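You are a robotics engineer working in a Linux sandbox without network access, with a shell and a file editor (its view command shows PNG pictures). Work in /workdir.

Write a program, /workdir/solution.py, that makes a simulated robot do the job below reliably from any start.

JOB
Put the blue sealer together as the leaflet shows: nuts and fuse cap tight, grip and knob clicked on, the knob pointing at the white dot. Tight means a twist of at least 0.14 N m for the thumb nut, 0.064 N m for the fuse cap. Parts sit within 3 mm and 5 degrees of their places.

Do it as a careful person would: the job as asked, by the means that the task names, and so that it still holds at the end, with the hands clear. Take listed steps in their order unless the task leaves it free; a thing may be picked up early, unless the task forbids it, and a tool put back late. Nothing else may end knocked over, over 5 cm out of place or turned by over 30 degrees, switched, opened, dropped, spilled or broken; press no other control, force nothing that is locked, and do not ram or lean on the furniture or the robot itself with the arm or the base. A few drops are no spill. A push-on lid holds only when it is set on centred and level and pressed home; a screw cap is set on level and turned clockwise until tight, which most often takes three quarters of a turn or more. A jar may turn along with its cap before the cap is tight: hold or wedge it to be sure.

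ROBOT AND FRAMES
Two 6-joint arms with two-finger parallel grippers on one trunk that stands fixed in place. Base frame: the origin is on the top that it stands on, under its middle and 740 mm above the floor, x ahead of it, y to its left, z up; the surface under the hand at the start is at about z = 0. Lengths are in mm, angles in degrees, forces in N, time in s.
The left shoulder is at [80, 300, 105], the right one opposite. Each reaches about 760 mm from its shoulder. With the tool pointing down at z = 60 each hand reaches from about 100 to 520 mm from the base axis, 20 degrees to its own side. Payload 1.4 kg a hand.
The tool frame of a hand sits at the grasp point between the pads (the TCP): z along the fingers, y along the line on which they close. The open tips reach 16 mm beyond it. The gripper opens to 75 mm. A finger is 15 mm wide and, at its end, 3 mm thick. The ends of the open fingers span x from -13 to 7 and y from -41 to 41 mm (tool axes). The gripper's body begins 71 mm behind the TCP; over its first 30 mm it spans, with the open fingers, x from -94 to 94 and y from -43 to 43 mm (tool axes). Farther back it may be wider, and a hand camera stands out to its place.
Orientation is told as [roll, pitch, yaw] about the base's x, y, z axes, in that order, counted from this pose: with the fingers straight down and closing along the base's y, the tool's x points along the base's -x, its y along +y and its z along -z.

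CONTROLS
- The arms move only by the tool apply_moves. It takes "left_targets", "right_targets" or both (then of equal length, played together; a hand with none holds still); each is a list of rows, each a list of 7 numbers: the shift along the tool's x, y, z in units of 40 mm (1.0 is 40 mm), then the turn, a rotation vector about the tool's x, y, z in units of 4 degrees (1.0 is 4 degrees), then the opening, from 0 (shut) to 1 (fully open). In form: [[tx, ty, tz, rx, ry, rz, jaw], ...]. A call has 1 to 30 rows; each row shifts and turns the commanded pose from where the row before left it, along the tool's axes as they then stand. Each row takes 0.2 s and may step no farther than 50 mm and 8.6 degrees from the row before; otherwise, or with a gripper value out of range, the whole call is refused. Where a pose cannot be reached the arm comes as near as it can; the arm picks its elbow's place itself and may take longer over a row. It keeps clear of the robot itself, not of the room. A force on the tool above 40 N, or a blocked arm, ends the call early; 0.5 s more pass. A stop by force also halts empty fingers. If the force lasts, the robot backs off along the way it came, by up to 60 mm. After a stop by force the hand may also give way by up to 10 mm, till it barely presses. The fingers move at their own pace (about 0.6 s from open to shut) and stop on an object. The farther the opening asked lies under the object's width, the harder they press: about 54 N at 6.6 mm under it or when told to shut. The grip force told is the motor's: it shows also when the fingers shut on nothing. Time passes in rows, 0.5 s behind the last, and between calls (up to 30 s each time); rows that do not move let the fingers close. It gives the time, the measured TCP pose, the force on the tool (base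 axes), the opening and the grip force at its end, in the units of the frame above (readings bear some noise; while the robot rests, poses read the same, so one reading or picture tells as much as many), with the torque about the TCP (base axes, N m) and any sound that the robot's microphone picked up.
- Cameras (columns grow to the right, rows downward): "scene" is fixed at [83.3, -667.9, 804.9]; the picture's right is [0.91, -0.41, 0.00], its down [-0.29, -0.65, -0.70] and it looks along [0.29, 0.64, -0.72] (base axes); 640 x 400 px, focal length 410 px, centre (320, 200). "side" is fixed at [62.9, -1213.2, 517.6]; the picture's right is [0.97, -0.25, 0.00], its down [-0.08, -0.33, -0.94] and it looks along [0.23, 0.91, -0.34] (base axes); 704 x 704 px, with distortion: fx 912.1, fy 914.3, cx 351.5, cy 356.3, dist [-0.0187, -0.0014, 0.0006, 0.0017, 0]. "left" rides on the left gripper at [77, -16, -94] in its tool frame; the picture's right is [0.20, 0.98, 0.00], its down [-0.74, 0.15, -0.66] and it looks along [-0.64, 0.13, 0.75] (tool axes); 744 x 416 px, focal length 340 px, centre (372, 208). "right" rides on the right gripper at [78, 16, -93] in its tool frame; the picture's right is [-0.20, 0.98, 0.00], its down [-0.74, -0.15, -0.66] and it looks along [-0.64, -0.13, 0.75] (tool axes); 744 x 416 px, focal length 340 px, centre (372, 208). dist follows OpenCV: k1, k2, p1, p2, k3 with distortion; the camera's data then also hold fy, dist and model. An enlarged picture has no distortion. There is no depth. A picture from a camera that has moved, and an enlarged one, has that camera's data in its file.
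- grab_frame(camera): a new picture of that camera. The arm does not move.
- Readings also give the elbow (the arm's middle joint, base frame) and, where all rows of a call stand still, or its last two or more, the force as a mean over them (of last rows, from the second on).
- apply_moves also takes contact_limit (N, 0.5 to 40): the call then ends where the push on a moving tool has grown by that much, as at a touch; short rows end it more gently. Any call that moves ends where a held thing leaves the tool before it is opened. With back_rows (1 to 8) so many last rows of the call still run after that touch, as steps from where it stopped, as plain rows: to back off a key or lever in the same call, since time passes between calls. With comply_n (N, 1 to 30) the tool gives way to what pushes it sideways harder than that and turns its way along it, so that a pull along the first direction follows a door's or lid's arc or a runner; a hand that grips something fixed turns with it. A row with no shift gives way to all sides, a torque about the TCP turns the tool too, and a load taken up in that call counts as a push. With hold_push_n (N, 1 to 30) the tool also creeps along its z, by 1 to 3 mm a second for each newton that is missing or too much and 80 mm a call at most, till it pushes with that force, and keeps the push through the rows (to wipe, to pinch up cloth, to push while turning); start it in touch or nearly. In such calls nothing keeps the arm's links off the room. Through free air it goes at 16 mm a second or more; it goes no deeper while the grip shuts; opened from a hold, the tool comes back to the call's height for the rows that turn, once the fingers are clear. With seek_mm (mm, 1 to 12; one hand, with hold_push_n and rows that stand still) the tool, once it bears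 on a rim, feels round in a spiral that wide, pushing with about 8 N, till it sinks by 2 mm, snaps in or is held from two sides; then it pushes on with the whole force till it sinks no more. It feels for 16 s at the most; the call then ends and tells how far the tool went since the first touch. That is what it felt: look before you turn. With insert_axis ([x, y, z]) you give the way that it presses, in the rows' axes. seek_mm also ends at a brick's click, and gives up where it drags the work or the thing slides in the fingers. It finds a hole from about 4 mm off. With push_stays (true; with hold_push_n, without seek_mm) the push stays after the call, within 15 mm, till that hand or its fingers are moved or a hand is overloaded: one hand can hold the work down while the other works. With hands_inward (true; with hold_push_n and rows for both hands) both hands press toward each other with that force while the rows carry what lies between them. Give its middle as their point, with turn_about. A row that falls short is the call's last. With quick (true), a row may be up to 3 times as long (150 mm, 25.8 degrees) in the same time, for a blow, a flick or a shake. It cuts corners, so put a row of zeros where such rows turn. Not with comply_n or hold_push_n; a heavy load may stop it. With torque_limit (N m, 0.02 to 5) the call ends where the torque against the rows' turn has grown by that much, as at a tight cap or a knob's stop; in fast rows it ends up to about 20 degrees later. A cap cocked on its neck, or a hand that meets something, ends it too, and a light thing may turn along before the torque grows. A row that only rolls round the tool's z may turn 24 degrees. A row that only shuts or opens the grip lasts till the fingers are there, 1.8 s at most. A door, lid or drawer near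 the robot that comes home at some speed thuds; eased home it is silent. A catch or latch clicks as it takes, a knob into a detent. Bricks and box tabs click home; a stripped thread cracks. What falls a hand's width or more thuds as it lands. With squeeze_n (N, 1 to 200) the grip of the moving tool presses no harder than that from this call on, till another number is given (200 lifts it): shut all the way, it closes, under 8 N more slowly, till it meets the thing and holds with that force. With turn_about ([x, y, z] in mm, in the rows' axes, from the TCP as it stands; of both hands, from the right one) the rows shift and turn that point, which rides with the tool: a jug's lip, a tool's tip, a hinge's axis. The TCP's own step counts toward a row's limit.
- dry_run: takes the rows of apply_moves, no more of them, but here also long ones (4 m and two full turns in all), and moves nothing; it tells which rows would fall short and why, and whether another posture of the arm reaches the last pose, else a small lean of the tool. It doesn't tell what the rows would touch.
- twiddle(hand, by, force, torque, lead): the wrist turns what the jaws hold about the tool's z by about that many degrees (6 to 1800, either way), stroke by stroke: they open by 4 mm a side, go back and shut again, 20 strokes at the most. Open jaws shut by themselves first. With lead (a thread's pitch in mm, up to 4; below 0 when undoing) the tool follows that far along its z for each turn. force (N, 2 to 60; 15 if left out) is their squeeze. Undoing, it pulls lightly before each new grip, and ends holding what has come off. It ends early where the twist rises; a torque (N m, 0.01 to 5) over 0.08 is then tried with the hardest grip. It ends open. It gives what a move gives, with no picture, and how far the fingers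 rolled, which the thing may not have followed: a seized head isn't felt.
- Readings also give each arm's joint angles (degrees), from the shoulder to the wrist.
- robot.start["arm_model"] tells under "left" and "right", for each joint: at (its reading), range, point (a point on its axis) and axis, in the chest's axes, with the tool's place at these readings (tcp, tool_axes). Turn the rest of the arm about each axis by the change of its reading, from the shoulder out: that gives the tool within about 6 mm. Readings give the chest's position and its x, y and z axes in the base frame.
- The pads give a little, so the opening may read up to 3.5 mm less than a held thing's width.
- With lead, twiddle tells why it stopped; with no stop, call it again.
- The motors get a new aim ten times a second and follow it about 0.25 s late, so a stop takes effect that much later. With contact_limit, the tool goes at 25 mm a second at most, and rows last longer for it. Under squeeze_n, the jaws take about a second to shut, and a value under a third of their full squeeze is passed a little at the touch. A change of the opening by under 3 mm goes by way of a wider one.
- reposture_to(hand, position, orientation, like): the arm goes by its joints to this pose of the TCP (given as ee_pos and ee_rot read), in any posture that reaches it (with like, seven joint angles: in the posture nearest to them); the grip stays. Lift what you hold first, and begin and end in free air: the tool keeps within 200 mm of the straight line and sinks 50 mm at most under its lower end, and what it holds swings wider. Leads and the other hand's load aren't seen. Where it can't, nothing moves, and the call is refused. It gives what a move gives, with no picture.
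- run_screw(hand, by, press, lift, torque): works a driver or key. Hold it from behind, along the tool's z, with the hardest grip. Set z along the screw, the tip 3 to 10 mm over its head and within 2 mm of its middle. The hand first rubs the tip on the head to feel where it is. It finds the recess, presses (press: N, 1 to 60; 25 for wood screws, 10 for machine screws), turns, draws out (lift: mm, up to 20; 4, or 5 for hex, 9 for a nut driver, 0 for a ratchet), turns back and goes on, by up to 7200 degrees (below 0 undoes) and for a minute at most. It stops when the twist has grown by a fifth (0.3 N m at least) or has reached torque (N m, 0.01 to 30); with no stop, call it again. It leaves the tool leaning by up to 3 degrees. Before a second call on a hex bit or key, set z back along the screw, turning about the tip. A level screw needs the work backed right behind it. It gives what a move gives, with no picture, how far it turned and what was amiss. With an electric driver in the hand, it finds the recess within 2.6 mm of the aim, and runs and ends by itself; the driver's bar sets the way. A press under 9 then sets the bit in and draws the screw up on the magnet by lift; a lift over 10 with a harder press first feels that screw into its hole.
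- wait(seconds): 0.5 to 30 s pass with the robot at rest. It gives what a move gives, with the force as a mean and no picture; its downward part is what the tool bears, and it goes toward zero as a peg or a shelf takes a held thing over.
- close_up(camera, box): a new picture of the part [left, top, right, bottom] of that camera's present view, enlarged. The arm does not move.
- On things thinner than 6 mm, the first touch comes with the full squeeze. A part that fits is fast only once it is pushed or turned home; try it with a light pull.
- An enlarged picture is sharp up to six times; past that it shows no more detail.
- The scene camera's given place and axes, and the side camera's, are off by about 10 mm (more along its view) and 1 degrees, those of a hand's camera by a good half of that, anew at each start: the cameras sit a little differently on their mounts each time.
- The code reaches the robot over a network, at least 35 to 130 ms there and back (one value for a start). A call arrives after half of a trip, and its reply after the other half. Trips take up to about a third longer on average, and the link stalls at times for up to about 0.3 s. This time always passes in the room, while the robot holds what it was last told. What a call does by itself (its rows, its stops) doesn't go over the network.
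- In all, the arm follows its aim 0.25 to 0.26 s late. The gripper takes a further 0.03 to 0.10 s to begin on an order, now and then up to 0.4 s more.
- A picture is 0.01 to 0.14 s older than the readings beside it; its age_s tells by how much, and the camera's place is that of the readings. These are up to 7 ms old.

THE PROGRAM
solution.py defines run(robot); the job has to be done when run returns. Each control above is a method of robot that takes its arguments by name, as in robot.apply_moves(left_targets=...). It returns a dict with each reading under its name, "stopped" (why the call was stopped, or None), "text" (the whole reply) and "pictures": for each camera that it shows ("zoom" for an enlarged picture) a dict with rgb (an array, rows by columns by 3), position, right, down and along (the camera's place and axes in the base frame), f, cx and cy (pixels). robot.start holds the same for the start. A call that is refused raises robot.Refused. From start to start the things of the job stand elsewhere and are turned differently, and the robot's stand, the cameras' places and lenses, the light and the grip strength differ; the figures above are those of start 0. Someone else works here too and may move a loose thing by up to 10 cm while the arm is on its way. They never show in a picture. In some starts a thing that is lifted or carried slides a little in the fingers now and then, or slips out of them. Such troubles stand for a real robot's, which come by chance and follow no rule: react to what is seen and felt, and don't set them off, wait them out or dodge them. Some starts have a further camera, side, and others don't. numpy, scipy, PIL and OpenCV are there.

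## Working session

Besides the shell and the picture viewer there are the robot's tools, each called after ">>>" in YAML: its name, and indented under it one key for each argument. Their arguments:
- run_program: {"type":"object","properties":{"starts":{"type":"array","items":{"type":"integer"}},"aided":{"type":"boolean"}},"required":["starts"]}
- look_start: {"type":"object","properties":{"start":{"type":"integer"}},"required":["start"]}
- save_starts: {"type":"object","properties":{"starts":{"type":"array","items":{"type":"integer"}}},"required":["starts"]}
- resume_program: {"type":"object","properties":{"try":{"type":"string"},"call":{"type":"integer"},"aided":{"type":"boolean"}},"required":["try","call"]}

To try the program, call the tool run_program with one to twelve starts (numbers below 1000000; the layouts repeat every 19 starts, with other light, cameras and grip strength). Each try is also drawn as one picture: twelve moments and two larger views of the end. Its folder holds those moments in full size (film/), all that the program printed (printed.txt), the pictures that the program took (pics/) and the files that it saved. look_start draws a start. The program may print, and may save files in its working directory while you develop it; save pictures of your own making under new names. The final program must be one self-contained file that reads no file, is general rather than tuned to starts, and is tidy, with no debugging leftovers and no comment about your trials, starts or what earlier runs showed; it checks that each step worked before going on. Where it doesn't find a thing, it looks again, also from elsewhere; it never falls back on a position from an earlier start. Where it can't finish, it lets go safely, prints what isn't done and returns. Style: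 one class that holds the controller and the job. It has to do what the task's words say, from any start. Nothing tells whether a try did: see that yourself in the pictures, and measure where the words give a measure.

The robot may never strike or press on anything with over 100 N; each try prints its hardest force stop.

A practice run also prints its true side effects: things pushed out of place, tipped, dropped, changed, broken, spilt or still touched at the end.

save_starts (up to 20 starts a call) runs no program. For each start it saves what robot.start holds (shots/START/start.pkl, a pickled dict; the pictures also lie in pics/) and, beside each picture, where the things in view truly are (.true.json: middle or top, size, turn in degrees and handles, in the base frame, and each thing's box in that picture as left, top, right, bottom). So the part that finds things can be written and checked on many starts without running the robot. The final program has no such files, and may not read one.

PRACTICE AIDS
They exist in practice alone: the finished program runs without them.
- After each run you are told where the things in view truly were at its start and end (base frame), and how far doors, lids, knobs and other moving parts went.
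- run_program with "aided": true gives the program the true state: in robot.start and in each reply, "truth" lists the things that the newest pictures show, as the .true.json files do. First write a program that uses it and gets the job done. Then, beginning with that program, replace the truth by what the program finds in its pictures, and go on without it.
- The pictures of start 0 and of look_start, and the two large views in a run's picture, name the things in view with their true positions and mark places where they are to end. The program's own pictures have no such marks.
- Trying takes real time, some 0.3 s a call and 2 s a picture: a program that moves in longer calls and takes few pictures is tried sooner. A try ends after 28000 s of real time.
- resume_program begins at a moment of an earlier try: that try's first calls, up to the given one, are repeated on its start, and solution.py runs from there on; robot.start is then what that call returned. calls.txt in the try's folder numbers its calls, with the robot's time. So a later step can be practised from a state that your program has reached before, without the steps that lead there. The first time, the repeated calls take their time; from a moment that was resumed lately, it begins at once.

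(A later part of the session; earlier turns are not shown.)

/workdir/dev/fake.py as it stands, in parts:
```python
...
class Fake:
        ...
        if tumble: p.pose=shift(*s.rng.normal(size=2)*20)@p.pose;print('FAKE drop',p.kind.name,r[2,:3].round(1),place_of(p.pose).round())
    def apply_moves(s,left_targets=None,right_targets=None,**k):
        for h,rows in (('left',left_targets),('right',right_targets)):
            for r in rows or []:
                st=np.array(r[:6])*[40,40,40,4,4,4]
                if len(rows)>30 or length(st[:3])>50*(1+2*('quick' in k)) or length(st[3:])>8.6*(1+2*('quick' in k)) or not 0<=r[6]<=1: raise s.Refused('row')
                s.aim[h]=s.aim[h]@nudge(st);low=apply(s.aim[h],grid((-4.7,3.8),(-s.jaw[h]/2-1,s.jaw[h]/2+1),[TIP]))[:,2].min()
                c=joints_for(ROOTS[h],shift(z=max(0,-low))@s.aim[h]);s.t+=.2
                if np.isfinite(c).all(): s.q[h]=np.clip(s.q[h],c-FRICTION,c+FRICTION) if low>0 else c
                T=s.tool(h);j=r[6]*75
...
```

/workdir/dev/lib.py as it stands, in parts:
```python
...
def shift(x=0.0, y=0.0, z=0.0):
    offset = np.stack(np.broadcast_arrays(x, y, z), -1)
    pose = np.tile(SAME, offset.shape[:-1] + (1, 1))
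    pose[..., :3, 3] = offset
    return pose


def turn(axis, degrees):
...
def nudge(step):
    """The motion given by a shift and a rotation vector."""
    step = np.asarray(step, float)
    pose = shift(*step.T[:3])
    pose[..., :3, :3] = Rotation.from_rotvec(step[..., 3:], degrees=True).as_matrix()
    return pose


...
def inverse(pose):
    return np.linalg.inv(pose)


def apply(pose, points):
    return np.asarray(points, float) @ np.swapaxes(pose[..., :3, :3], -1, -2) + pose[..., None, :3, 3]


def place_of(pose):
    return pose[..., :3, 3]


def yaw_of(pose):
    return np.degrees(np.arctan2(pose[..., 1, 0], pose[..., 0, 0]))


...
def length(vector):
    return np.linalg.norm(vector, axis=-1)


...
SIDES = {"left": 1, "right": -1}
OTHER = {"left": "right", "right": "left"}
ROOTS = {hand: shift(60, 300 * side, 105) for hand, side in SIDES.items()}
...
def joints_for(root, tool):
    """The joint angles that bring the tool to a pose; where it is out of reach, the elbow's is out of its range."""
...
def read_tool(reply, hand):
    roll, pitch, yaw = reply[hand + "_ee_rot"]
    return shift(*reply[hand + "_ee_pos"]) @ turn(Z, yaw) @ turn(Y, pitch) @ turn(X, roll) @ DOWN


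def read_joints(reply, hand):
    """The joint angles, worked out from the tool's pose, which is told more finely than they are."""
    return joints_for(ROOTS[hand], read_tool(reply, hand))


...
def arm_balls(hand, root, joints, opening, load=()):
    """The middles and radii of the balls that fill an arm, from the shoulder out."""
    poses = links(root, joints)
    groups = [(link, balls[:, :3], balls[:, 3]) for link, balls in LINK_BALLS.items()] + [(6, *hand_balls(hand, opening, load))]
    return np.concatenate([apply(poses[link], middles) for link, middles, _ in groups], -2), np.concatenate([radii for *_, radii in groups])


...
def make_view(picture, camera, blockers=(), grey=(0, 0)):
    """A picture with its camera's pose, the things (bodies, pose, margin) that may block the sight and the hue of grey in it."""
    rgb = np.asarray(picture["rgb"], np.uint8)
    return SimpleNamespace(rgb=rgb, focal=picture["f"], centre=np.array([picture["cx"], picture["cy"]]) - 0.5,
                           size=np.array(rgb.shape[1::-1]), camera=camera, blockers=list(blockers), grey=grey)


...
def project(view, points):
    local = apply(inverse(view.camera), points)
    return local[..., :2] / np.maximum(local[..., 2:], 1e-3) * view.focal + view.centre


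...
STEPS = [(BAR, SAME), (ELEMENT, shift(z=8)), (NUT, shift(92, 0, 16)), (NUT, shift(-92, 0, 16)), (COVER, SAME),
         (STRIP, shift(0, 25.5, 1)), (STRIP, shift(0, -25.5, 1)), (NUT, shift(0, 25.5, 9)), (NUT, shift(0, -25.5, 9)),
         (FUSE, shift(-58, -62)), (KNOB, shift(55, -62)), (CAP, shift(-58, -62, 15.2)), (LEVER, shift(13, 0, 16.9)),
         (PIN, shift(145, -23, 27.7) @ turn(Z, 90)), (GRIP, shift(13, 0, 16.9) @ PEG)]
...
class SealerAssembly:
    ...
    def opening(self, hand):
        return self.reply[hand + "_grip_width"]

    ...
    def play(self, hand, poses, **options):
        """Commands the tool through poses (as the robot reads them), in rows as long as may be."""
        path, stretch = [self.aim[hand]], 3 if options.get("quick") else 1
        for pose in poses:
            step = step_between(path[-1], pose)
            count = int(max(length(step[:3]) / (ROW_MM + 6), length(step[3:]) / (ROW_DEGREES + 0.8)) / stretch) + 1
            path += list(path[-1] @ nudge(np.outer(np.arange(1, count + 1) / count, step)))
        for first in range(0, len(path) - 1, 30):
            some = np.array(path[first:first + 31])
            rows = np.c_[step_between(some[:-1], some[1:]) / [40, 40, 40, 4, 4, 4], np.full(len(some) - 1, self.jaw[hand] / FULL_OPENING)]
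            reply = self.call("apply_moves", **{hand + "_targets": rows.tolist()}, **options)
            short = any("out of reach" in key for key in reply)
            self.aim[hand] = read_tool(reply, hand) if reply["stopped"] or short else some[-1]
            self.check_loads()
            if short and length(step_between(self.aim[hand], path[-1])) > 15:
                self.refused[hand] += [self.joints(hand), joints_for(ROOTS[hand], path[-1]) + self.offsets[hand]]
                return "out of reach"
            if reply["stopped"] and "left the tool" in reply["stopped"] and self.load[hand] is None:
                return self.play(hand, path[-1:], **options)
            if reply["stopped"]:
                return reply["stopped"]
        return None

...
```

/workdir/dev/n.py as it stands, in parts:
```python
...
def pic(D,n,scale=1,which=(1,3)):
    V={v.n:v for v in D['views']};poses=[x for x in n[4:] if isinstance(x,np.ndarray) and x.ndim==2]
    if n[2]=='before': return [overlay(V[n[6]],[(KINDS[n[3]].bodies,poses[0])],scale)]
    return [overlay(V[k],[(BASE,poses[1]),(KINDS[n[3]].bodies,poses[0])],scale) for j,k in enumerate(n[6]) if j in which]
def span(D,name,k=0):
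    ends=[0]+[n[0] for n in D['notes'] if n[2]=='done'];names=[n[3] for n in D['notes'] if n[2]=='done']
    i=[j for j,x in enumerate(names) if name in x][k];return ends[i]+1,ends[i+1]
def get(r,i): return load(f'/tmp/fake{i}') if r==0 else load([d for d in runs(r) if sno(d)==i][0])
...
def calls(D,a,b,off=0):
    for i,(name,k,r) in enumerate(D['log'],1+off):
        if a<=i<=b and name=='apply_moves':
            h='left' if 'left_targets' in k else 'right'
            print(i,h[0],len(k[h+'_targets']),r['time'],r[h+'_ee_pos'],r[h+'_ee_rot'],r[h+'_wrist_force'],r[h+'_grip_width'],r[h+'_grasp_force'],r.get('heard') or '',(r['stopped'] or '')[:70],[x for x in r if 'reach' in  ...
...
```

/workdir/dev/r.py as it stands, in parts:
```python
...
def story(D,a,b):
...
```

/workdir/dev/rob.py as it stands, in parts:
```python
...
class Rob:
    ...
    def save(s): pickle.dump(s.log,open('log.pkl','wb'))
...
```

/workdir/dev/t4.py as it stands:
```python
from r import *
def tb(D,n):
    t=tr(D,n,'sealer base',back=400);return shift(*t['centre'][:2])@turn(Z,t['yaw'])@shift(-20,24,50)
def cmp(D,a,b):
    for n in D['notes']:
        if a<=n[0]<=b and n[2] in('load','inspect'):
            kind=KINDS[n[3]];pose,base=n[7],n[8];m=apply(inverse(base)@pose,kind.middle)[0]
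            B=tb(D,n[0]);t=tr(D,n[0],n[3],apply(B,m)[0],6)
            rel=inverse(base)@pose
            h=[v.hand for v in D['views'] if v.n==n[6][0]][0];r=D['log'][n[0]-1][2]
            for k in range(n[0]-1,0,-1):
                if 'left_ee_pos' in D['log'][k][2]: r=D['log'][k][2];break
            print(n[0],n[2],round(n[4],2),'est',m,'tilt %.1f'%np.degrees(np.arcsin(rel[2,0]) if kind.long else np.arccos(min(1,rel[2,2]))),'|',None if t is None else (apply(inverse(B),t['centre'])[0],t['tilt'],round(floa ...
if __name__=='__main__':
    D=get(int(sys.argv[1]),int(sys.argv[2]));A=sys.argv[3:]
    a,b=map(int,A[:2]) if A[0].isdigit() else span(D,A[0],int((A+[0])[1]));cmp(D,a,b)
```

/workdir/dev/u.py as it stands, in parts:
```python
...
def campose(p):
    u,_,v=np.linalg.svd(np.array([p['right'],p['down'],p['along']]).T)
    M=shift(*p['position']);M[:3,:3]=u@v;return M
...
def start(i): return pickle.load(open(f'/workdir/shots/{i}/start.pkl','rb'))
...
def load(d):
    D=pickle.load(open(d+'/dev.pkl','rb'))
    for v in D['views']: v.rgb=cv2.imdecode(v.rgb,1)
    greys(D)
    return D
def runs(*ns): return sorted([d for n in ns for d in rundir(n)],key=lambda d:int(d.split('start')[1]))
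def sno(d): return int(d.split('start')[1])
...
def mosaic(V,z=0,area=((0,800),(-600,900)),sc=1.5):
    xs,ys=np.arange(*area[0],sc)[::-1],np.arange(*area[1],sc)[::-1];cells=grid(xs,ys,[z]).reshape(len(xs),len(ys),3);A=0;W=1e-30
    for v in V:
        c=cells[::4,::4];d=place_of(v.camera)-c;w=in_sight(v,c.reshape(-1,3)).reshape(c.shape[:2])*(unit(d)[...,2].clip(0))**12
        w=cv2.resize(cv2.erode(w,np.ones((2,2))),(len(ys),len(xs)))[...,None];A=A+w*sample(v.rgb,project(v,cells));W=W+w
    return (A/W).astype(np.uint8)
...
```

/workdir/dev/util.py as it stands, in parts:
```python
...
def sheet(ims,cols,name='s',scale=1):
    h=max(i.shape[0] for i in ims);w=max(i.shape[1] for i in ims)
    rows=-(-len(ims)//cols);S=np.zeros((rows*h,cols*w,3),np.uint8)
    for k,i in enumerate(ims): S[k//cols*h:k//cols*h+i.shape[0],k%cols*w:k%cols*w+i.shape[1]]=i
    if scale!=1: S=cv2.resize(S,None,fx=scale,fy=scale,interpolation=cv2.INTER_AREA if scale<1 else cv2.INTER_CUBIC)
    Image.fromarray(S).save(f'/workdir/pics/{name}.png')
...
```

```bash
cd /workdir/dev; export OMP_NUM_THREADS=1; python - <<'E' | cut -c1-150
from r import *
for s in (19,20,22,24,25,27,30):
    D=get(22,s);print('==',s);a,b=span(D,'pin');story(D,a,min(b,a+130))
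E
```

```text
== 19
1119 1714 exam [0.62] [200.7 146.5   6.7] [-0.1  0.   1. ] T[202, 145, 7] y135 t18
1119  plan left 3.4 final  13 
1121  before 0.79 [202.4 145.    6.8] T[202, 145, 7] y135 t18
1125  table -1.9 0.1
1129  gripped 16.4 [ 0.4 -0.3 -0.8]
1182  inspect 0.77 [-0.7  0.2 -0.4  0.  -0.2  0. ]
1182 1784 DONE hinge pin True
== 20
1038 1471 exam [0.78] [126.8 190.8   6.7] [-0.1 -0.   1. ] T[126, 190, 7] y146 t12
1038  plan left 6.4 final  27 
1040  before 0.73 [124.  189.8   6.7] T[126, 190, 7] y146 t12
1045  table -0.2 -0.0
1049  gripped 16.5 [0.1 0.1 0.2]
1105  inspect 0.39 [-17.    0.3  -0.4   0.   -0.1  -0.1]
1105 1539 SETBACK Setback('the hinge pin does not sit right')
1113  inspect 0.82 [-1.7  0.  -0.8 -0.  -0.2 -0. ]
1113 1550 DONE hinge pin True
== 22
1088 1592 exam [0.63] [531.5 650.1   6.9] [-0.1 -0.   1. ] T[533, 644, 7] y-10 t12
1088  plan left 5.5 final  27 
1090  before 0.85 [533.2 648.9   7. ] T[533, 644, 7] y-10 t12
1095  table 2.7 0.4
1101  gripped 16.5 [-1.9 -1.  -1.1]
1167  inspect 0.58 [-0.8 -0.1 -0.4  0.  -0.1  0.1]
1167 1669 DONE hinge pin True
== 24
1116 1690 exam [0.7] [142.2 247.1   6.4] [-0.1 -0.   1. ] T[143, 248, 7] y125 t12
1116  plan left 8.7 aside  10 rough
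1118  before 0.9 [142.4 247.7   6.5] T[143, 248, 7] y125 t12
1123  table -1.4 -0.3
1127  gripped 16.1 [0.3 1.  1.2]
1136 1730 exam [0.74] [177.  373.9   6.7] [-0.1  0.3  1. ] T[178, 374, 7] y7 t45
1136  plan left 3.8 final  13 
1138  before 0.79 [176.9 375.4   6.6] T[178, 374, 7] y7 t45
1143  table -1.3 -0.1
1147  gripped 16.8 [0.6 0.8 0.7]
1195  inspect 0.3 [ 0.3  0.1 -0.2 -0.  -0.2  0. ]
1195 1788 SETBACK Setback('the hinge pin does not sit right')
1203  inspect 0.77 [-3.4  0.2 -0.9 -0.  -0.2 -0.1]
1203  plan left 4.9 final  25 
1206  before 0.14 [427.1 112.1  76.7] T[423, 106, 78] y-89 t38
1206 1813 SETBACK Setback('the hinge pin is not where it was')
1213  inspect 0.8 [-3.5  0.1 -0.4 -0.  -0.3  0.1]
1213  plan left 5.2 final  25 
1216  before 0.18 [430.4 101.8  77.4] T[423, 106, 78] y-89 t38
1216 1831 SETBACK Setback('the hinge pin is not where it was')
1223  inspect 0.81 [-3.8 -0.1 -0.8 -0.  -0.3  0. ]
1223  plan left 5.4 final  21 
1226  before 0.13 [431.9 102.9  76.7] T[423, 106, 78] y-89 t38
1226 1851 SETBACK Setback('the hinge pin is not where it was')
1233  inspect 0.75 [-3.6  0.2 -0.9  0.   0.  -0.2]
1233  plan right 5.9 final  33 
1236  before 0.31 [433.2 102.4  76.3] T[423, 106, 78] y-89 t38
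1243  gripped 22.1 [-3.   0.2 -2.6]
1243 1882 SETBACK Setback('the hinge pin was not caught')
== 25
1199 1655 exam [0.81] [299.1 289.5  14.8] [-0.1 -0.   1. ] T[297, 286, 15] y94 t11
1199  plan left 6.0 aside  7 rough
1201  before 0.89 [297.5 289.3  15. ] T[297, 286, 15] y94 t11
1206  gripped 14.7 [ 0.8 -0.9 -1.5]
1218 1692 exam [0.8] [252.2  77.1   6.7] [-0.1  0.   1. ] T[251, 75, 7] y4 t12
1218  plan right 3.6 final  13 
1220  before 0.64 [253.5  75.9   6.5] T[251, 75, 7] y4 t12
1225  table 0.6 -0.2
1229  gripped 16.8 [0.8 0.1 0.3]
== 27
1349 1962 exam [0.01] [261.5 230.4   6.7] [-0.1 -0.   1. ] T[324, 450, 17] y2 t9
1354  cand [324, 432, 16]0.66 [426, 186, 58]0.57x [413, 187, 72]0.56
1358 1986 exam [0.73] [323.7 451.6  16.7] [-0.   0.1  1. ] T[324, 450, 17] y2 t9
1358  plan left 4.2 final  20 
1360  before 0.69 [325.1 450.   16.8] T[324, 450, 17] y2 t9
1366  gripped 16.4 [-0.2  0.   0.5]
1431  inspect 0.5 [ 1.  -0.2 -0.6 -0.  -0.1  0.1]
1431 2062 DONE hinge pin True
== 30
1352 2040 exam [0.74] [ 73.8 525.6   6.5] [-0.1  0.   1. ] T[74, 523, 7] y172 t173
1352  plan left 4.9 final  13 
1354  before 0.75 [ 75.4 525.1   6.5] T[74, 523, 7] y172 t173
1359  table -1.2 -0.4
1363  gripped 16.7 [ 0.1  0.3 -0. ]
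1422  inspect 0.37 [ 0.8 -0.2 -0.5 -0.  -0.1  0. ]
1422 2115 DONE hinge pin True
```

```bash
cd /workdir/dev; export OMP_NUM_THREADS=1; cat > pp.py <<'E'
from t4 import *
def track(D,name,a,b,goal,near=30):
    kind=KINDS[name];want=apply(goal,kind.middle)[0];last=None;N={}
    for n in D['notes']:
        if n[2] in('misses','inspect'): N.setdefault(n[0],[]).append(n)
    for k in range(a,b):
        name_,args,r=D['log'][k]
        T=r.get('truth') or [];bs=[t for t in T if t['name']=='sealer base'];ps=[t for t in T if t['name']==name]
        if bs and ps:
            B=shift(*bs[0]['centre'][:2])@turn(Z,bs[0]['yaw'])@shift(-20,24,50);d=min((apply(inverse(B),p['centre'])[0]-want for p in ps),key=length)
            if length(d)<near and name_=='apply_moves':
                h='left' if 'left_targets' in args else 'right'
                s=f"{d} base{bs[0]['centre'][:2]}{bs[0]['yaw']}"
                if s!=last: print(k+1,h[0],s,r[h+'_wrist_force'],r[h+'_grip_width'],r.get('heard') or '')
                last=s
        for n in N.get(k+1,[]): 
            if last: print('     ',n[2],np.round(n[3:5],1) if n[2]=='misses' else (round(n[4],2),n[5][:3]))
if __name__=='__main__':
    for s in sys.argv[2:]:
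        D=get(int(sys.argv[1]),int(s));print('==',s);a,b=span(D,'pin');track(D,'hinge pin',a,b,STEPS[13][1],16)
E
python pp.py 22 19 20 22 27 30 | cut -c1-140
```

```text
== 19
1168 l [-1.1 -9.8  0.3] base[333.0, 37.0]-91.0 [-1.1, 1.0, 0.2] 16.5 
      misses [8.9 0.7]
1171 l [-1.3 -1.8  0.3] base[333.0, 37.0]-91.0 [-1.6, 1.8, -1.3] 16.5 
      misses [0.7 0.6]
      inspect (0.77, array([-0.7,  0.2, -0.4]))
== 20
1088 l [ -1.  -14.7   0.3] base[393.0, 136.0]-92.0 [-1.1, 0.9, -0.2] 16.3 
      misses [15.5  1.3]
1091 l [-0.4 -5.6  0.3] base[393.0, 136.0]-92.0 [-1.1, 0.9, -0.7] 16.3 
      misses [6.9 1. ]
1094 l [-0.5 -1.6  0.3] base[393.0, 136.0]-92.0 [-2.9, 0.8, -0.3] 16.3 
      misses [2.5 1.1]
      inspect (0.39, array([-17. ,   0.3,  -0.4]))
      inspect (0.82, array([-1.7,  0. , -0.8]))
== 22
1150 l [  0.3 -12.4   0.3] base[413.0, 316.0]-88.0 [-1.1, -0.5, 0.0] 16.5 
      misses [11.   2.1]
1153 l [-0.5 -5.3  0.3] base[413.0, 316.0]-88.0 [-1.3, 1.1, -1.3] 16.6 
      misses [4.  2.1]
1156 l [-0.4 -3.3  0.3] base[413.0, 316.0]-88.0 [-0.3, -0.1, 0.8] 16.6 
      misses [2.1 1.8]
1159 l [-0.4 -2.3  0.3] base[413.0, 316.0]-88.0 [-1.7, 0.4, -0.1] 16.6 
      inspect (0.58, array([-0.8, -0.1, -0.4]))
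== 27
1414 l [ -1.1 -12.5   0.3] base[404.0, 235.0]-93.0 [-1.4, 0.3, -0.1] 16.8 
      misses [12.   0.7]
1417 l [-0.4 -6.5  1.3] base[404.0, 235.0]-93.0 [-1.8, 0.9, -0.7] 16.8 
      misses [5.1 0.9]
1420 l [-0.6 -2.5  0.3] base[404.0, 235.0]-93.0 [-1.9, 0.0, -0.7] 16.8 
      misses [1.2 0.5]
1423 l [-0.7 -1.5  0.3] base[404.0, 235.0]-93.0 [-2.2, 0.3, -0.7] 16.8 
1424 l [ 0.3 -1.4  0.3] base[404.0, 235.0]-93.0 [-1.6, 0.5, -0.3] 25.5 
      inspect (0.5, array([ 1. , -0.2, -0.6]))
== 30
1404 l [ -0.1 -13.8   0.3] base[405.0, 331.0]-91.0 [-0.2, -0.8, 0.2] 16.7 
      misses [13.1  0.7]
1407 l [-0.1 -9.8  0.3] base[405.0, 331.0]-91.0 [-2.2, -0.7, 0.2] 16.7 
      misses [8.3 1.4]
1410 l [ 0.8 -6.8  0.3] base[405.0, 331.0]-91.0 [-1.3, -0.2, 0.0] 16.7 
1411 l [-0.2 -2.8  0.3] base[405.0, 331.0]-91.0 [1.0, -0.8, 0.6] 16.7 
      misses [2.2 0.7]
1414 l [ 0.8 -2.8  0.3] base[405.0, 331.0]-91.0 [-2.2, -1.0, -0.6] 16.7 
      inspect (0.37, array([ 0.8, -0.2, -0.5]))
```

```bash
cd /workdir/dev; export OMP_NUM_THREADS=1; python - <<'E'
from n import *
import json
j=json.load(open(glob.glob('/workdir/shots/0/pics/*scene.true.json')[0]))
print(type(j), j.keys() if isinstance(j,dict) else len(j))
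T=j if isinstance(j,list) else j.get('things')
print({k for t in T for k in t}, [t['name'] for t in T])
ims=[]
for s,n_ in((30,1422),(27,1431),(19,1182)):
    D=get(22,s);n=[n for n in D['notes'] if n[0]==n_ and n[2]=='inspect'][0]
    ims+=pic(D,n,1)
sheet(ims,2,'s',1)
E
```

```text
<class 'dict'> dict_keys(['time_s', 'things'])
{'size', 'foot_top_z', 'box', 'yaw', 'tilt', 'centre', 'name'} ['sealer base', 'insulating bar', 'heating element', 'strip cover', 'clamp strip', 'clamp strip', 'fuse', 'pressure arm', 'hinge pin', 'thumb nut', 'thumb nut', 'thumb nut', 'thumb nut', 'fuse cap', 'timer knob', 'palm grip']
```

View /workdir/pics/s.png

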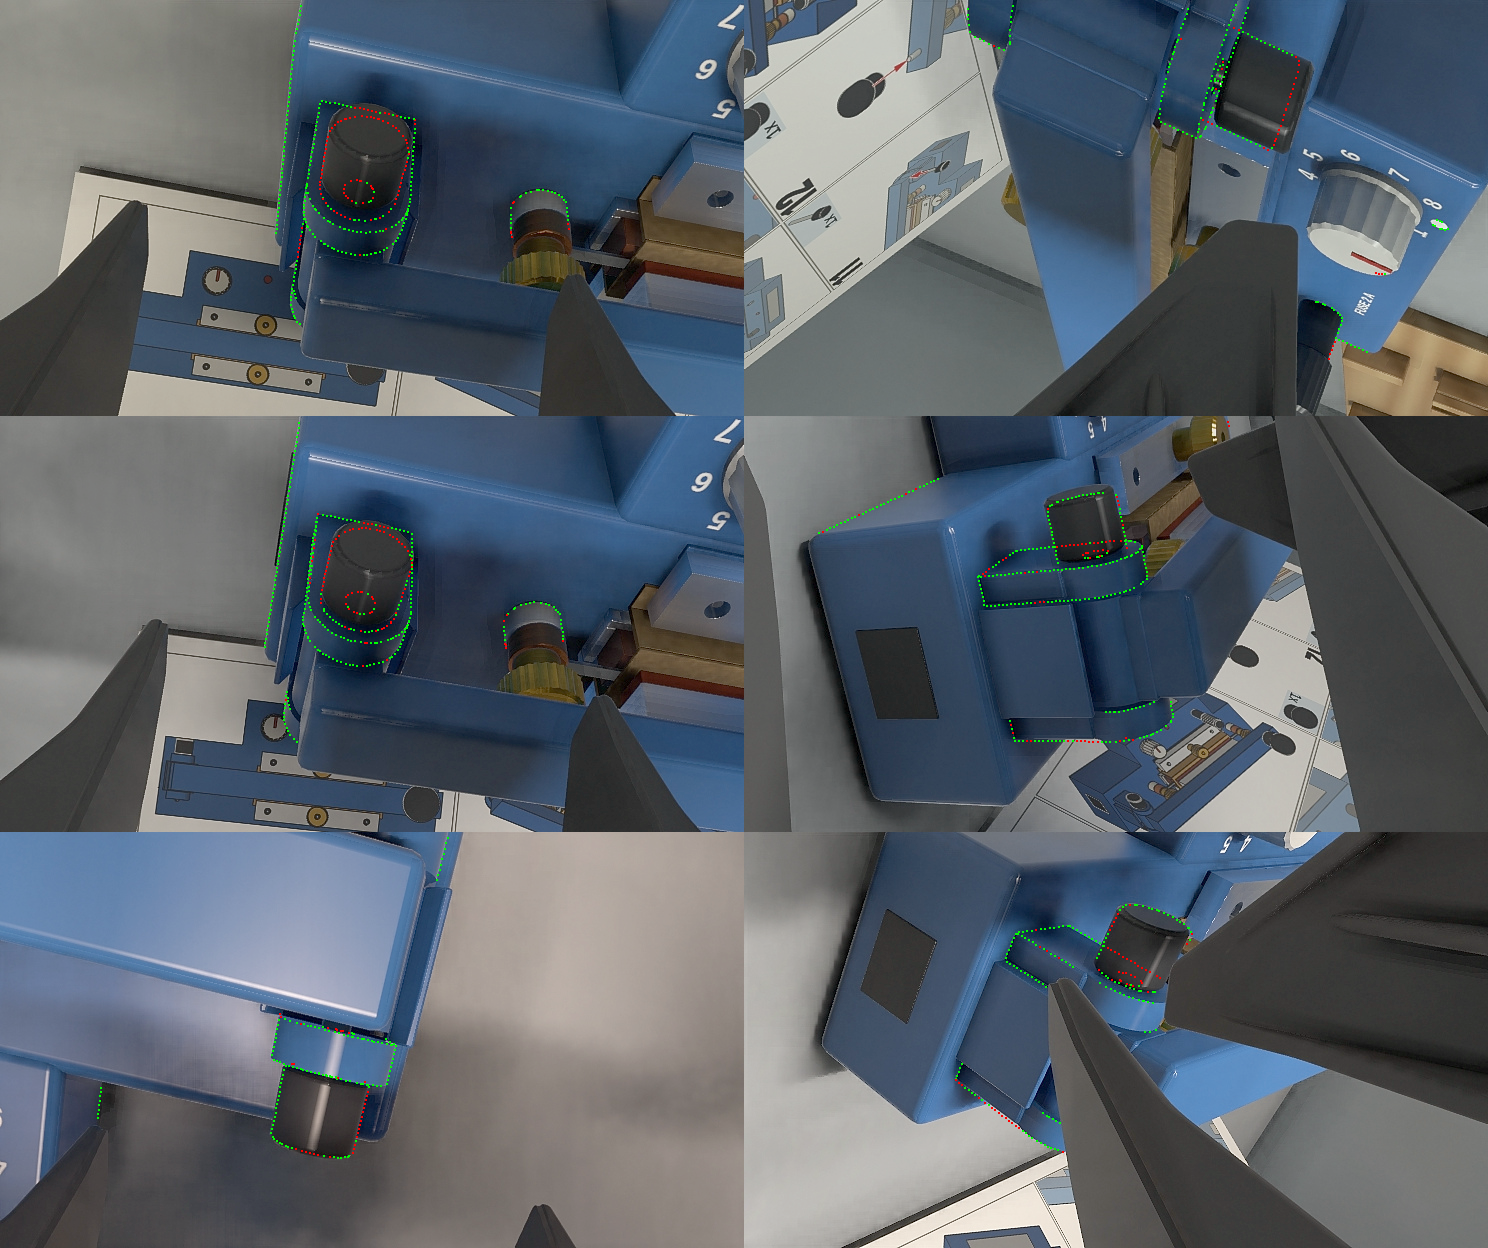

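```bash
cd /workdir/dev; export OMP_NUM_THREADS=1; python - <<'E' | cut -c1-330
from n import *
seen=set()
for d in runs(22):
    D=pickle.load(open(d+'/dev.pkl','rb'))
    for n in D['notes']:
        if n[2]=='setback' and ('out of reach' in n[3] or 'arm was stopped' in n[3]):
            name,k,r=D['log'][n[0]-1];h='left' if 'left_targets' in k else 'right'
            t=[(a,b) for a,b in r.items() if 'reach' in a]
            print(sno(d),n[0],h[0],len(k[h+'_targets']),np.int32(r[h+'_ee_pos']).tolist(),np.int32(read_joints(r,h)).tolist(),np.int32(read_joints(r,OTHER[h])).tolist(),(r['stopped'] or '')[:130],str(t)[:200])
E
```

```text
19 546 r 30 [598, -221, 183] [0, 55, -74, -2, 11, -99] [0, -45, 15, -13, 1, 2]  [('right hand out of reach, approached as far as the arm can', 'row 4 (row 4: joint 4 at its end (1 is at the shoulder); short by 9.0 mm and 1.0 degrees)')]
21 1497 l 30 [205, 352, 701] [23, -32, -27, -70, 6, 41] [-7, -43, 13, -11, 5, 2]  [('left hand out of reach, approached as far as the arm can', "row 22 (row 22: the arm can't take that pose from this posture; short by 11.0 mm and 1.0 degrees)")]
22 331 r 19 [335, 305, 196] [57, 59, -65, -54, 21, -53] [17, 25, -16, -16, -5, -42] stopped in row 19 (right hand): the arm was blocked; the commanded pose is now the measured one []
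23 1183 l 11 [113, 130, 165] [-35, -31, 35, -17, -31, 32] [-2, -44, 13, -10, 3, 3] stopped in row 8 (left hand): the arm was blocked (forearm on something outside); the commanded pose is now the measured one []
23 1236 l 14 [105, 134, 117] [-56, -26, 37, -21, -9, 36] [-2, -44, 13, -10, 4, 3] stopped in row 5 (left hand): the arm was blocked; the commanded pose is now the measured one []
23 1267 l 13 [96, 153, 77] [-61, -26, 45, -27, -7, 22] [-2, -44, 13, -10, 4, 2] stopped in row 13 (left hand): the arm was blocked; the commanded pose is now the measured one []
23 1329 r 17 [517, 26, 173] [24, 57, -72, -19, 28, -40] [1, -45, 16, -8, 0, -2]  [('right hand out of reach, approached as far as the arm can', "row 1 (row 1: the arm can't take that pose from this posture; short by 7.0 mm and 5.0 degrees)")]
24 555 r 5 [532, -116, 76] [21, 63, -72, -5, 1, 6] [0, -45, 15, -9, -1, 1]  [('right hand out of reach, approached as far as the arm can', 'row 1 (row 1: joint 4 at its end (1 is at the shoulder); short by 4.0 mm and 0.0 degrees)')]
25 501 r 3 [583, -241, 46] [7, 68, -74, -4, -17, -56] [-5, -45, 14, -3, 4, 6]  [('right hand out of reach, approached as far as the arm can', 'row 2 (row 2: joint 4 at its end (1 is at the shoulder); short by 9.0 mm and 0.0 degrees)')]
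25 525 l 6 [238, 189, 195] [-29, -33, 25, -26, 2, 22] [42, 47, -51, -3, 9, 53] stopped in row 6 (left hand): the arm was blocked; the commanded pose is now the measured one []
25 1106 l 12 [176, 283, 242] [-16, -43, 14, -3, 9, 13] [-1, -43, 13, -11, 2, 4] stopped in row 3 (left hand): the arm was blocked (forearm on something outside); the commanded pose is now the measured one []
26 383 l 30 [196, 180, 583] [-44, -14, -64, -9, 15, 53] [0, -45, 14, -12, -1, 0]  [('left hand out of reach, approached as far as the arm can', "row 19 (row 19: the arm can't take that pose from this posture; short by 24.0 mm and 3.0 degrees)")]
26 436 l 30 [224, 272, 604] [175, -10, -40, 153, 10, 158] [0, -45, 14, -12, -1, 0]  [('left hand out of reach, approached as far as the arm can', "row 24 (row 24: the arm can't take that pose from this posture; short by 18.0 mm and 3.0 degrees)")]
27 583 r 10 [548, -72, 153] [24, 54, -70, -11, -10, -46] [-4, -44, 15, -8, 3, 1]  [('right hand out of reach, approached as far as the arm can', "row 1 (row 1: the arm can't take that pose from this posture; short by 17.0 mm and 7.0 degrees)")]
28 499 l 6 [593, 35, 76] [-32, 67, -72, -23, 10, -55] [-2, -44, 13, -10, 1, 0]  [('left hand out of reach, approached as far as the arm can', "row 1 (row 1: the arm can't take that pose from this posture; short by 14.0 mm and 1.0 degrees)")]
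29 160 l 26 [408, 243, 77] [-4, 15, 7, -22, 3, 109] [63, 8, 22, -87, -13, -78]  [('left hand out of reach, approached as far as the arm can', 'row 3 (row 3: joint 6 at its end (1 is at the shoulder); short by 2.0 mm and 3.0 degrees)')]
29 341 l 13 [425, 151, 160] [-16, 29, -30, -2, 0, 64] [1, -44, 13, -12, 0, 0]  [('left hand out of reach, approached as far as the arm can', 'row 4 (row 4: joint 4 at its end (1 is at the shoulder); short by 2.0 mm and 4.0 degrees)')]
30 596 r 5 [491, -6, 62] [34, 66, -73, -8, 4, 19] [-3, -44, 15, -14, 3, 3]  [('right hand out of reach, approached as far as the arm can', 'row 1 (row 1: joint 4 at its end (1 is at the shoulder); short by 15.0 mm and 3.0 degrees)')]
30 1459 l 4 [52, 148, 75] [-71, -20, 43, -20, -6, 56] [-2, -43, 9, -10, 1, 0]  [('left hand out of reach, approached as far as the arm can', "row 4 (row 4: the arm would meet the robot's body; short by 6.0 mm and 0.0 degrees)")]
30 1482 l 30 [44, 171, 232] [-137, -64, 31, -13, 18, -52] [0, -42, 9, -10, 0, 0]  [('left hand out of reach, approached as far as the arm can', "row 9 (row 9: the arm can't take that pose from this posture; short by 4.0 mm and 1.0 degrees)")]
30 1485 r 23 [475, 46, 312] [44, 39, -68, -17, 0, 75] [43, 17, -1, -24, -29, 79]  [('right hand out of reach, approached as far as the arm can', "row 17 (row 17: the arm can't take that pose from this posture; short by 25.0 mm and 4.0 degrees)")]
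```

```bash
cd /workdir/dev; export OMP_NUM_THREADS=1; python - <<'E' | cut -c1-260
from n import *
for s,ns in ((23,(1183,1236,1267)),(25,(525,1106)),(22,(331,))):
    D=get(22,s);print('==',s,'limits',D['limits'].tolist(),'base',place_of(D['base']))
    for n in ns:
        name,k,r=D['log'][n-1];h='left' if 'left_targets' in k else 'right'
        j=read_joints(r,h)+D['offsets'][h];m,rad=arm_balls(h,D['roots'][h],j,r[h+'_grip_width'])
        print(n,'elbow',r[h+'_elbow'],'maxy',[(i,round(float(m[i,1]+rad[i]))) for i in np.argsort(-(m[:,1]+rad))[:3]],'minx',(m[:,0]-rad).min().round(),r[h+'_wrist_force'],r.get('heard'))
        o=OTHER[h];m2,r2=arm_balls(o,D['roots'][o],read_joints(r,o)+D['offsets'][o],75);G=cdist(m,m2)-rad[:,None]-r2;print('   other',G.min().round(),np.unravel_index(G.argmin(),G.shape))
D=get(22,22);calls(D,329,332)
D=get(22,27);calls(D,577,584)
print(D['log'][582][2]['text'][:900])
E
```

```text
== 23 limits [[-200.0, -600.0, 0.0], [706.1564198430578, 428.9657770899946, 800.0]] base [404.5  62.2  48.8]
1183 elbow [-36.9, 368.3, 330.1] maxy [(np.int64(5), 411), (np.int64(6), 406), (np.int64(4), 397)] minx -92.0 [-0.7, 0.2, 0.2] None
   other 345.0 (np.int64(83), np.int64(55))
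1236 elbow [4.3, 383.4, 344.1] maxy [(np.int64(5), 425), (np.int64(6), 414), (np.int64(4), 408)] minx -52.0 [0.2, 0.1, -0.2] None
   other 296.0 (np.int64(14), np.int64(55))
1267 elbow [12.4, 390.1, 337.7] maxy [(np.int64(5), 429), (np.int64(4), 412), (np.int64(6), 411)] minx -45.0 [-1.0, 0.1, -0.1] None
   other 292.0 (np.int64(14), np.int64(55))
== 25 limits [[-200.0, -600.0, 0.0], [720.8120455282269, 431.32341543108373, 800.0]] base [435.6  20.8  51.2]
525 elbow [-50.5, 364.4, 324.9] maxy [(np.int64(6), 398), (np.int64(5), 397), (np.int64(4), 386)] minx -122.0 [0.0, 0.3, -0.2] None
   other 127.0 (np.int64(63), np.int64(59))
1106 elbow [-98.3, 345.5, 298.0] maxy [(np.int64(6), 386), (np.int64(5), 381), (np.int64(7), 376)] minx -187.0 [-0.4, 0.0, -0.5] None
   other 452.0 (np.int64(84), np.int64(55))
== 22 limits [[-200.0, -600.0, 0.0], [712.6008172460255, 733.5083684797778, 800.0]] base [435.9 337.4  50.8]
331 elbow [193.6, -93.0, 244.1] maxy [(np.int64(34), 336), (np.int64(33), 335), (np.int64(32), 335)] minx 61.0 [-2.3, -1.9, -1.8] None
   other 65.0 (np.int64(34), np.int64(84))
329 l 3 577.7 [403.9, 111.4, 59.9] [-0.5, -9.1, -45.0] [-0.6, 1.1, -1.3] 20.4 51.1   
330 l 11 580.9 [425.7, 429.2, 123.5] [1.6, -10.3, -26.0] [-1.0, -0.6, -0.1] 20.4 51.0   
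331 r 19 586.2 [335.3, 305.3, 196.2] [60.3, -22.1, 4.2] [-2.3, -1.9, -1.8] 75.0 0.1  stopped in row 19 (right hand): the arm was blocked; the commanded pos 
332 r 19 590.7 [208.4, -291.9, 264.6] [8.3, -46.1, -7.9] [0.0, 0.1, 0.3] 75.0 0.0   
580 l 15 905.7 [193.5, 299.4, 248.6] [2.1, -37.7, -2.2] [-0.3, -0.6, 0.5] 74.9 0.1   
581 r 10 908.7 [547.1, -73.6, 151.3] [14.1, -25.6, -28.4] [-2.7, -1.0, -0.6] 75.0 0.0   
583 r 10 911.6 [548.5, -72.6, 153.5] [14.3, -25.7, -27.8] [-0.6, -0.3, -0.5] 59.9 0.0   ['right hand out of reach, approached as far as the arm can']
584 r 21 918.2 [554.3, -76.5, 88.9] [-20.1, 13.3, 122.7] [1.7, 1.4, 0.2] 75.0 0.0   
time: 911.6
left_ee_pos: [193.1, 298.5, 247.4]
left_ee_rot: [1.9, -37.5, -1.9]
left_wrist_force: [0.7, 0.6, 1.5]
left_torque: [0.01, 0.02, -0.01]
left_grip_width: 74.9
left_grasp_force: 0.1
left_joint angles: [3.8, -44.2, 0.0, 105.5, 81.3, 93.0, 1.5]
left_elbow: [-104.4, 312.5, 292.4]
right_ee_pos: [548.5, -72.6, 153.5]
right_ee_rot: [14.3, -25.7, -27.8]
right_wrist_force: [-0.6, -0.3, -0.5]
right_torque: [-0.02, -0.03, -0.03]
right_grip_width: 59.9
right_grasp_force: 0.0
right_joint angles: [24.9, 54.8, 0.0, 18.8, 79.0, 100.6, 46.8]
right_elbow: [275.4, -203.7, 254.4]
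right hand out of reach, approached as far as the arm can: row 1 (row 1: the arm can't take that pose from this posture; short by 17.0 mm and 7.0 degrees)
right joints allow a turn about the tool's z of: [0.0, 0.0]
chest position: [0.0, -0.2, 104.8]
chest axes: [[1.0, 0.0, 0.0], [0.0, 1.0, 0.0], [0.0, 0.0, 1.0]]
```

```bash
cd /workdir/dev; export OMP_NUM_THREADS=1; cat > w.py <<'E'
from n import *
def prev(D,n):
    for k in range(n-2,0,-1):
        if 'left_ee_pos' in D['log'][k][2]: return D['log'][k][2]
def path(D,n):
    name,k,r=D['log'][n-1];h='left' if 'left_targets' in k else 'right';P=[read_tool(prev(D,n),h)]
    for row in k[h+'_targets']: P.append(P[-1]@nudge(np.array(row[:6])*[40,40,40,4,4,4]))
    return h,np.array(P),r
E
python - <<'E' | cut -c1-260
from w import *
for s,ns in ((23,(1183,1236,1267)),(25,(525,1106)),(22,(331,))):
    D=get(22,s);print('==',s,'wall',D['limits'][1,1].round())
    for n in ns:
        h,P,r=path(D,n);row=int(r['stopped'].split()[3]);J=joints_for(ROOTS[h],P)
        for i in range(max(row-2,0),row+1):
            m,rad=arm_balls(h,ROOTS[h],J[i],75);print('  ',n,i,np.int32(J[i]),'maxy',(m[:,1]+rad).max().round(),np.int32(m[(m[:,1]+rad).argmax()]),np.int32(place_of(P[i])))
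        print('   end',np.int32(read_joints(r,h)))
E
python - <<'E'
from PIL import Image
im=Image.open('/workdir/runs/022_start25/film.png');print(im.size)
import glob;print(sorted(glob.glob('/workdir/runs/022_start25/film/*'))[:30])
E
```

```text
== 23 wall 429.0
   1183 6 [-36 -31  34 -16 -30  32] maxy 411.0 [-34 368 330] [114 131 168]
   1183 7 [-33 -35  37 -19 -33  38] maxy 415.0 [-49 373 321] [113 126 171]
   1183 8 [-31 -38  40 -22 -36  43] maxy 419.0 [-64 376 310] [113 122 174]
   end [-35 -31  35 -17 -31  32]
   1236 3 [-58 -26  37 -22  -8  37] maxy 425.0 [  8 383 341] [103 133 114]
   1236 4 [-53 -28  37 -22 -10  38] maxy 428.0 [ -4 385 336] [113 131 126]
   1236 5 [-47 -31  36 -22 -13  39] maxy 428.0 [-19 386 330] [124 131 139]
   end [-56 -26  37 -21  -9  36]
   1267 11 [-58 -23  41 -26  -6  14] maxy 416.0 [ 14 374 346] [116 148  87]
   1267 12 [-63 -28  46 -28  -6  26] maxy 436.0 [ 13 393 337] [ 91 150  78]
   1267 13 [-67 -32  50 -29  -6  37] maxy 454.0 [ 14 411 328] [ 69 152  68]
   end [-61 -26  45 -27  -7  22]
== 25 wall 431.0
   525 4 [-30 -33  27 -27   2  24] maxy 406.0 [-52 366 385] [238 182 188]
   525 5 [-37 -30  29 -33   2  29] maxy 411.0 [-31 368 332] [238 148 173]
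   525 6 [-43 -27  32 -38   2  34] maxy 413.0 [-15 371 338] [231 115 158]
   end [-29 -33  25 -26   2  22]
   1106 1 [-20 -41  15  -5  10  15] maxy 404.0 [-110  364  356] [185 271 239]
   1106 2 [-23 -37  15  -7   8  12] maxy 406.0 [-89 365 370] [199 255 232]
   1106 3 [-27 -33  15  -9   7   9] maxy 406.0 [-67 366 382] [209 237 223]
   end [-16 -43  14  -3   9  13]
== 22 wall 734.0
   331 17 [ 52  50 -61 -48  20 -48] maxy 289.0 [359 287 258] [367 253 234]
   331 18 [ 55  56 -66 -49  21 -50] maxy 319.0 [338 317 240] [346 284 215]
   331 19 [ 58  63 -74 -49  22 -53] maxy 343.0 [316 341 222] [325 309 196]
   end [ 57  59 -65 -54  21 -53]
(1280, 1000)
['/workdir/runs/022_start25/film/00_0s.png', '/workdir/runs/022_start25/film/01_56s.png', '/workdir/runs/022_start25/film/02_135s.png', '/workdir/runs/022_start25/film/03_217s.png', '/workdir/runs/022_start25/film/04_337s.png', '/workdir/runs/022_start25/film/05_473s.png', '/workdir/runs/022_start25/film/06_723s.png', '/workdir/runs/022_start25/film/07_942s.png', '/workdir/runs/022_start25/film/08_1163s.png', '/workdir/runs/022_start25/film/09_1434s.png', '/workdir/runs/022_start25/film/10_1674s.png', '/workdir/runs/022_start25/film/11_2040s.png']
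```

```bash
cd /workdir/dev; export OMP_NUM_THREADS=1; python - <<'E'
from n import *
for d in runs(22):
    D=pickle.load(open(d+'/dev.pkl','rb'));L=[p for b,p in D['fixtures'] if len(b)==2][0]
    print(sno(d),'leaflet yaw %.1f'%yaw_of(L),np.int32(place_of(L)),'wall-leaflet',round(D['limits'][1,1]-L[1,3]),'base yaw %.1f'%(yaw_of(D['base'])+90))
ims=[np.array(Image.open(f).convert('RGB')) for f in ('/workdir/runs/022_start25/film/06_723s.png','/workdir/runs/022_start25/film/09_1434s.png')]
print(ims[0].shape);sheet(ims,2,'s',1)
E
```

```text
19 leaflet yaw 2.8 [498  23  -1] wall-leaflet 408 base yaw -0.8
20 leaflet yaw -0.9 [498 116  -1] wall-leaflet 416 base yaw -1.8
21 leaflet yaw 3.8 [486   0   0] wall-leaflet 431 base yaw -8.3
22 leaflet yaw -2.4 [514 345   0] wall-leaflet 388 base yaw 1.7
23 leaflet yaw 0.2 [506  39   1] wall-leaflet 389 base yaw 6.8
24 leaflet yaw -2.0 [507 188   0] wall-leaflet 446 base yaw 0.1
25 leaflet yaw -3.4 [520  46   0] wall-leaflet 385 base yaw 2.3
26 leaflet yaw 0.6 [504  30   0] wall-leaflet 403 base yaw 6.3
27 leaflet yaw 0.4 [500 246   0] wall-leaflet 387 base yaw -3.5
28 leaflet yaw -0.4 [518 346   0] wall-leaflet 389 base yaw 2.6
29 leaflet yaw -2.1 [498 154   0] wall-leaflet 481 base yaw 7.4
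30 leaflet yaw -1.9 [496 319   0] wall-leaflet 417 base yaw -1.5
(400, 640, 3)
```

View /workdir/pics/s.png

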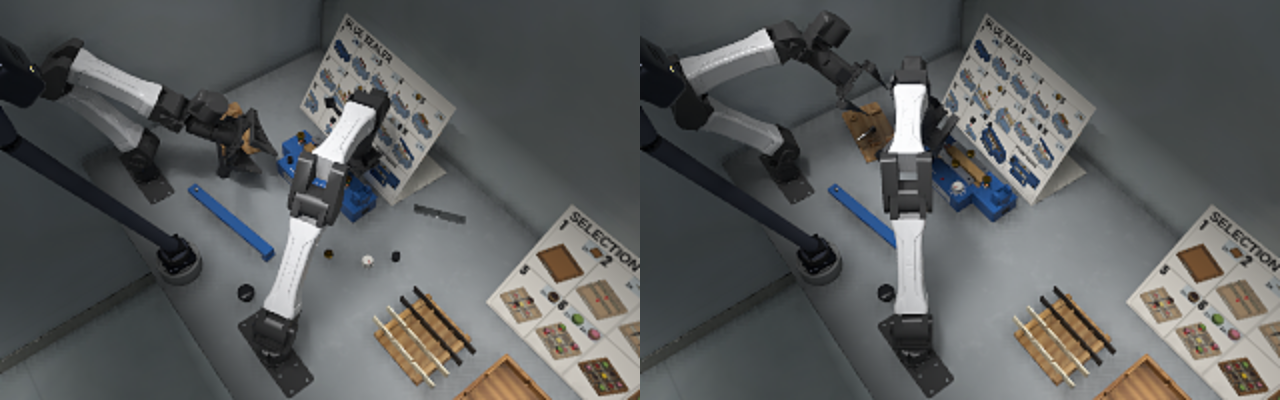

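```bash
cd /workdir/dev; export OMP_NUM_THREADS=1; cat > wl.py <<'E'
from n import *
def svs(D):
    t=[n[0] for n in D['notes'] if n[2]=='misfit'][-1]
    return [v for v in D['views'][4:] if v.n<=t]
if __name__=='__main__':
    ims=[]
    for s in (25,23,29,24,21,19):
        D=get(22,s);w=D['limits'][1,1]
        im=mosaic(svs(D),0,((-100,760),(w-130,w+80)),1.5);im=(255*(im/255)**0.7).astype(np.uint8);im[:,int(80/1.5)][::8]=(255,0,0);ims.append(im)
    sheet(ims,6,'s',1.4)
E
python wl.py
```

```text
(no output)
```

View /workdir/pics/s.png

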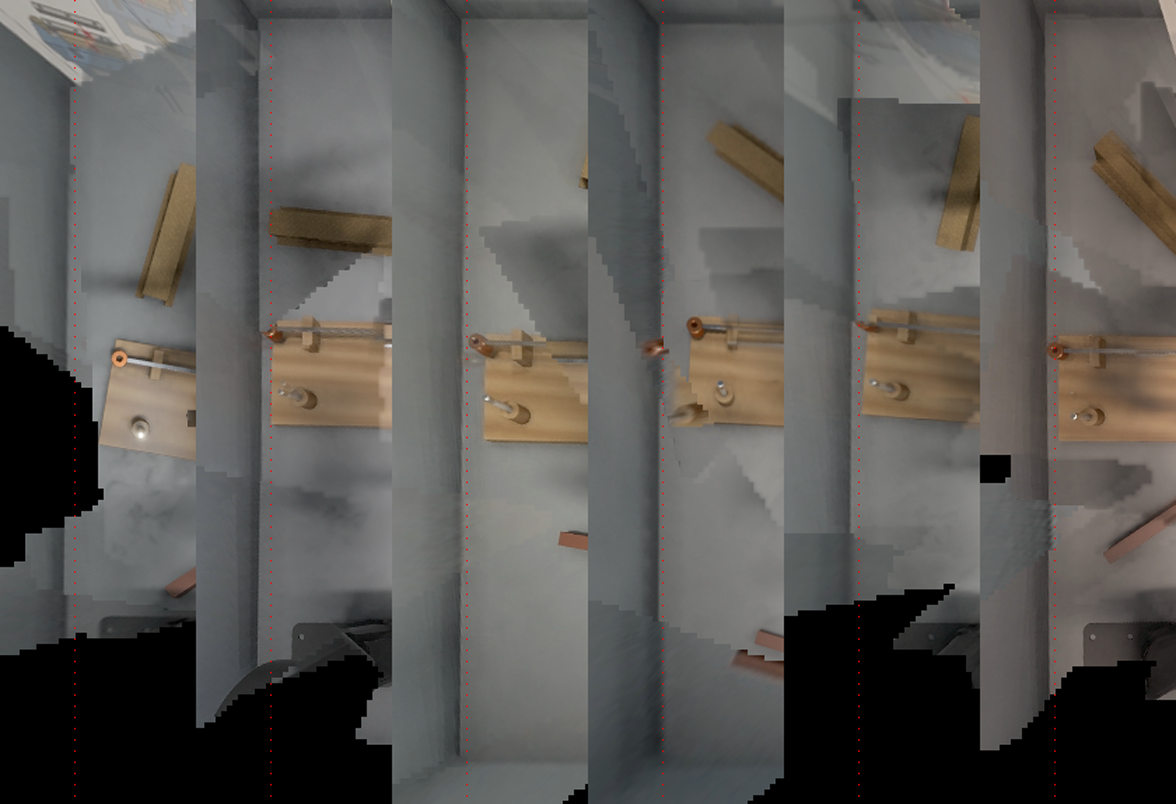

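```bash
cd /workdir/dev; export OMP_NUM_THREADS=1; python - <<'E'
from n import *
S=start(0);ims=[]
for cam,sc in (('side',2.2),('scene',3)):
    p=S['pictures'][cam];v=make_view(p,campose(p));im=cv2.resize((255*(v.rgb/255)**0.6).astype(np.uint8),None,fx=sc,fy=sc,interpolation=cv2.INTER_CUBIC);Q=[]
    for h in SIDES:
        m,rad=arm_balls(h,ROOTS[h],read_joints(S,h),75)
        for c,r in list(zip(m,rad))[:27]:
            q=project(v,[c])[0]*sc;cv2.circle(im,tuple(np.int32(q).tolist()),int(r*sc*v.focal/length(c-place_of(v.camera))),(255,0,0),1);Q.append(q)
    Q=np.array(Q);a=np.int32(Q.min(0)-90).clip(0);b=np.int32(Q.max(0)+90);ims.append(im[a[1]:b[1],a[0]:b[0]])
h=max(i.shape[0] for i in ims);Image.fromarray(np.hstack([np.pad(i,((0,h-i.shape[0]),(0,0),(0,0))) for i in ims])).save('/workdir/pics/s.png')
E
```

```text
(no output)
```

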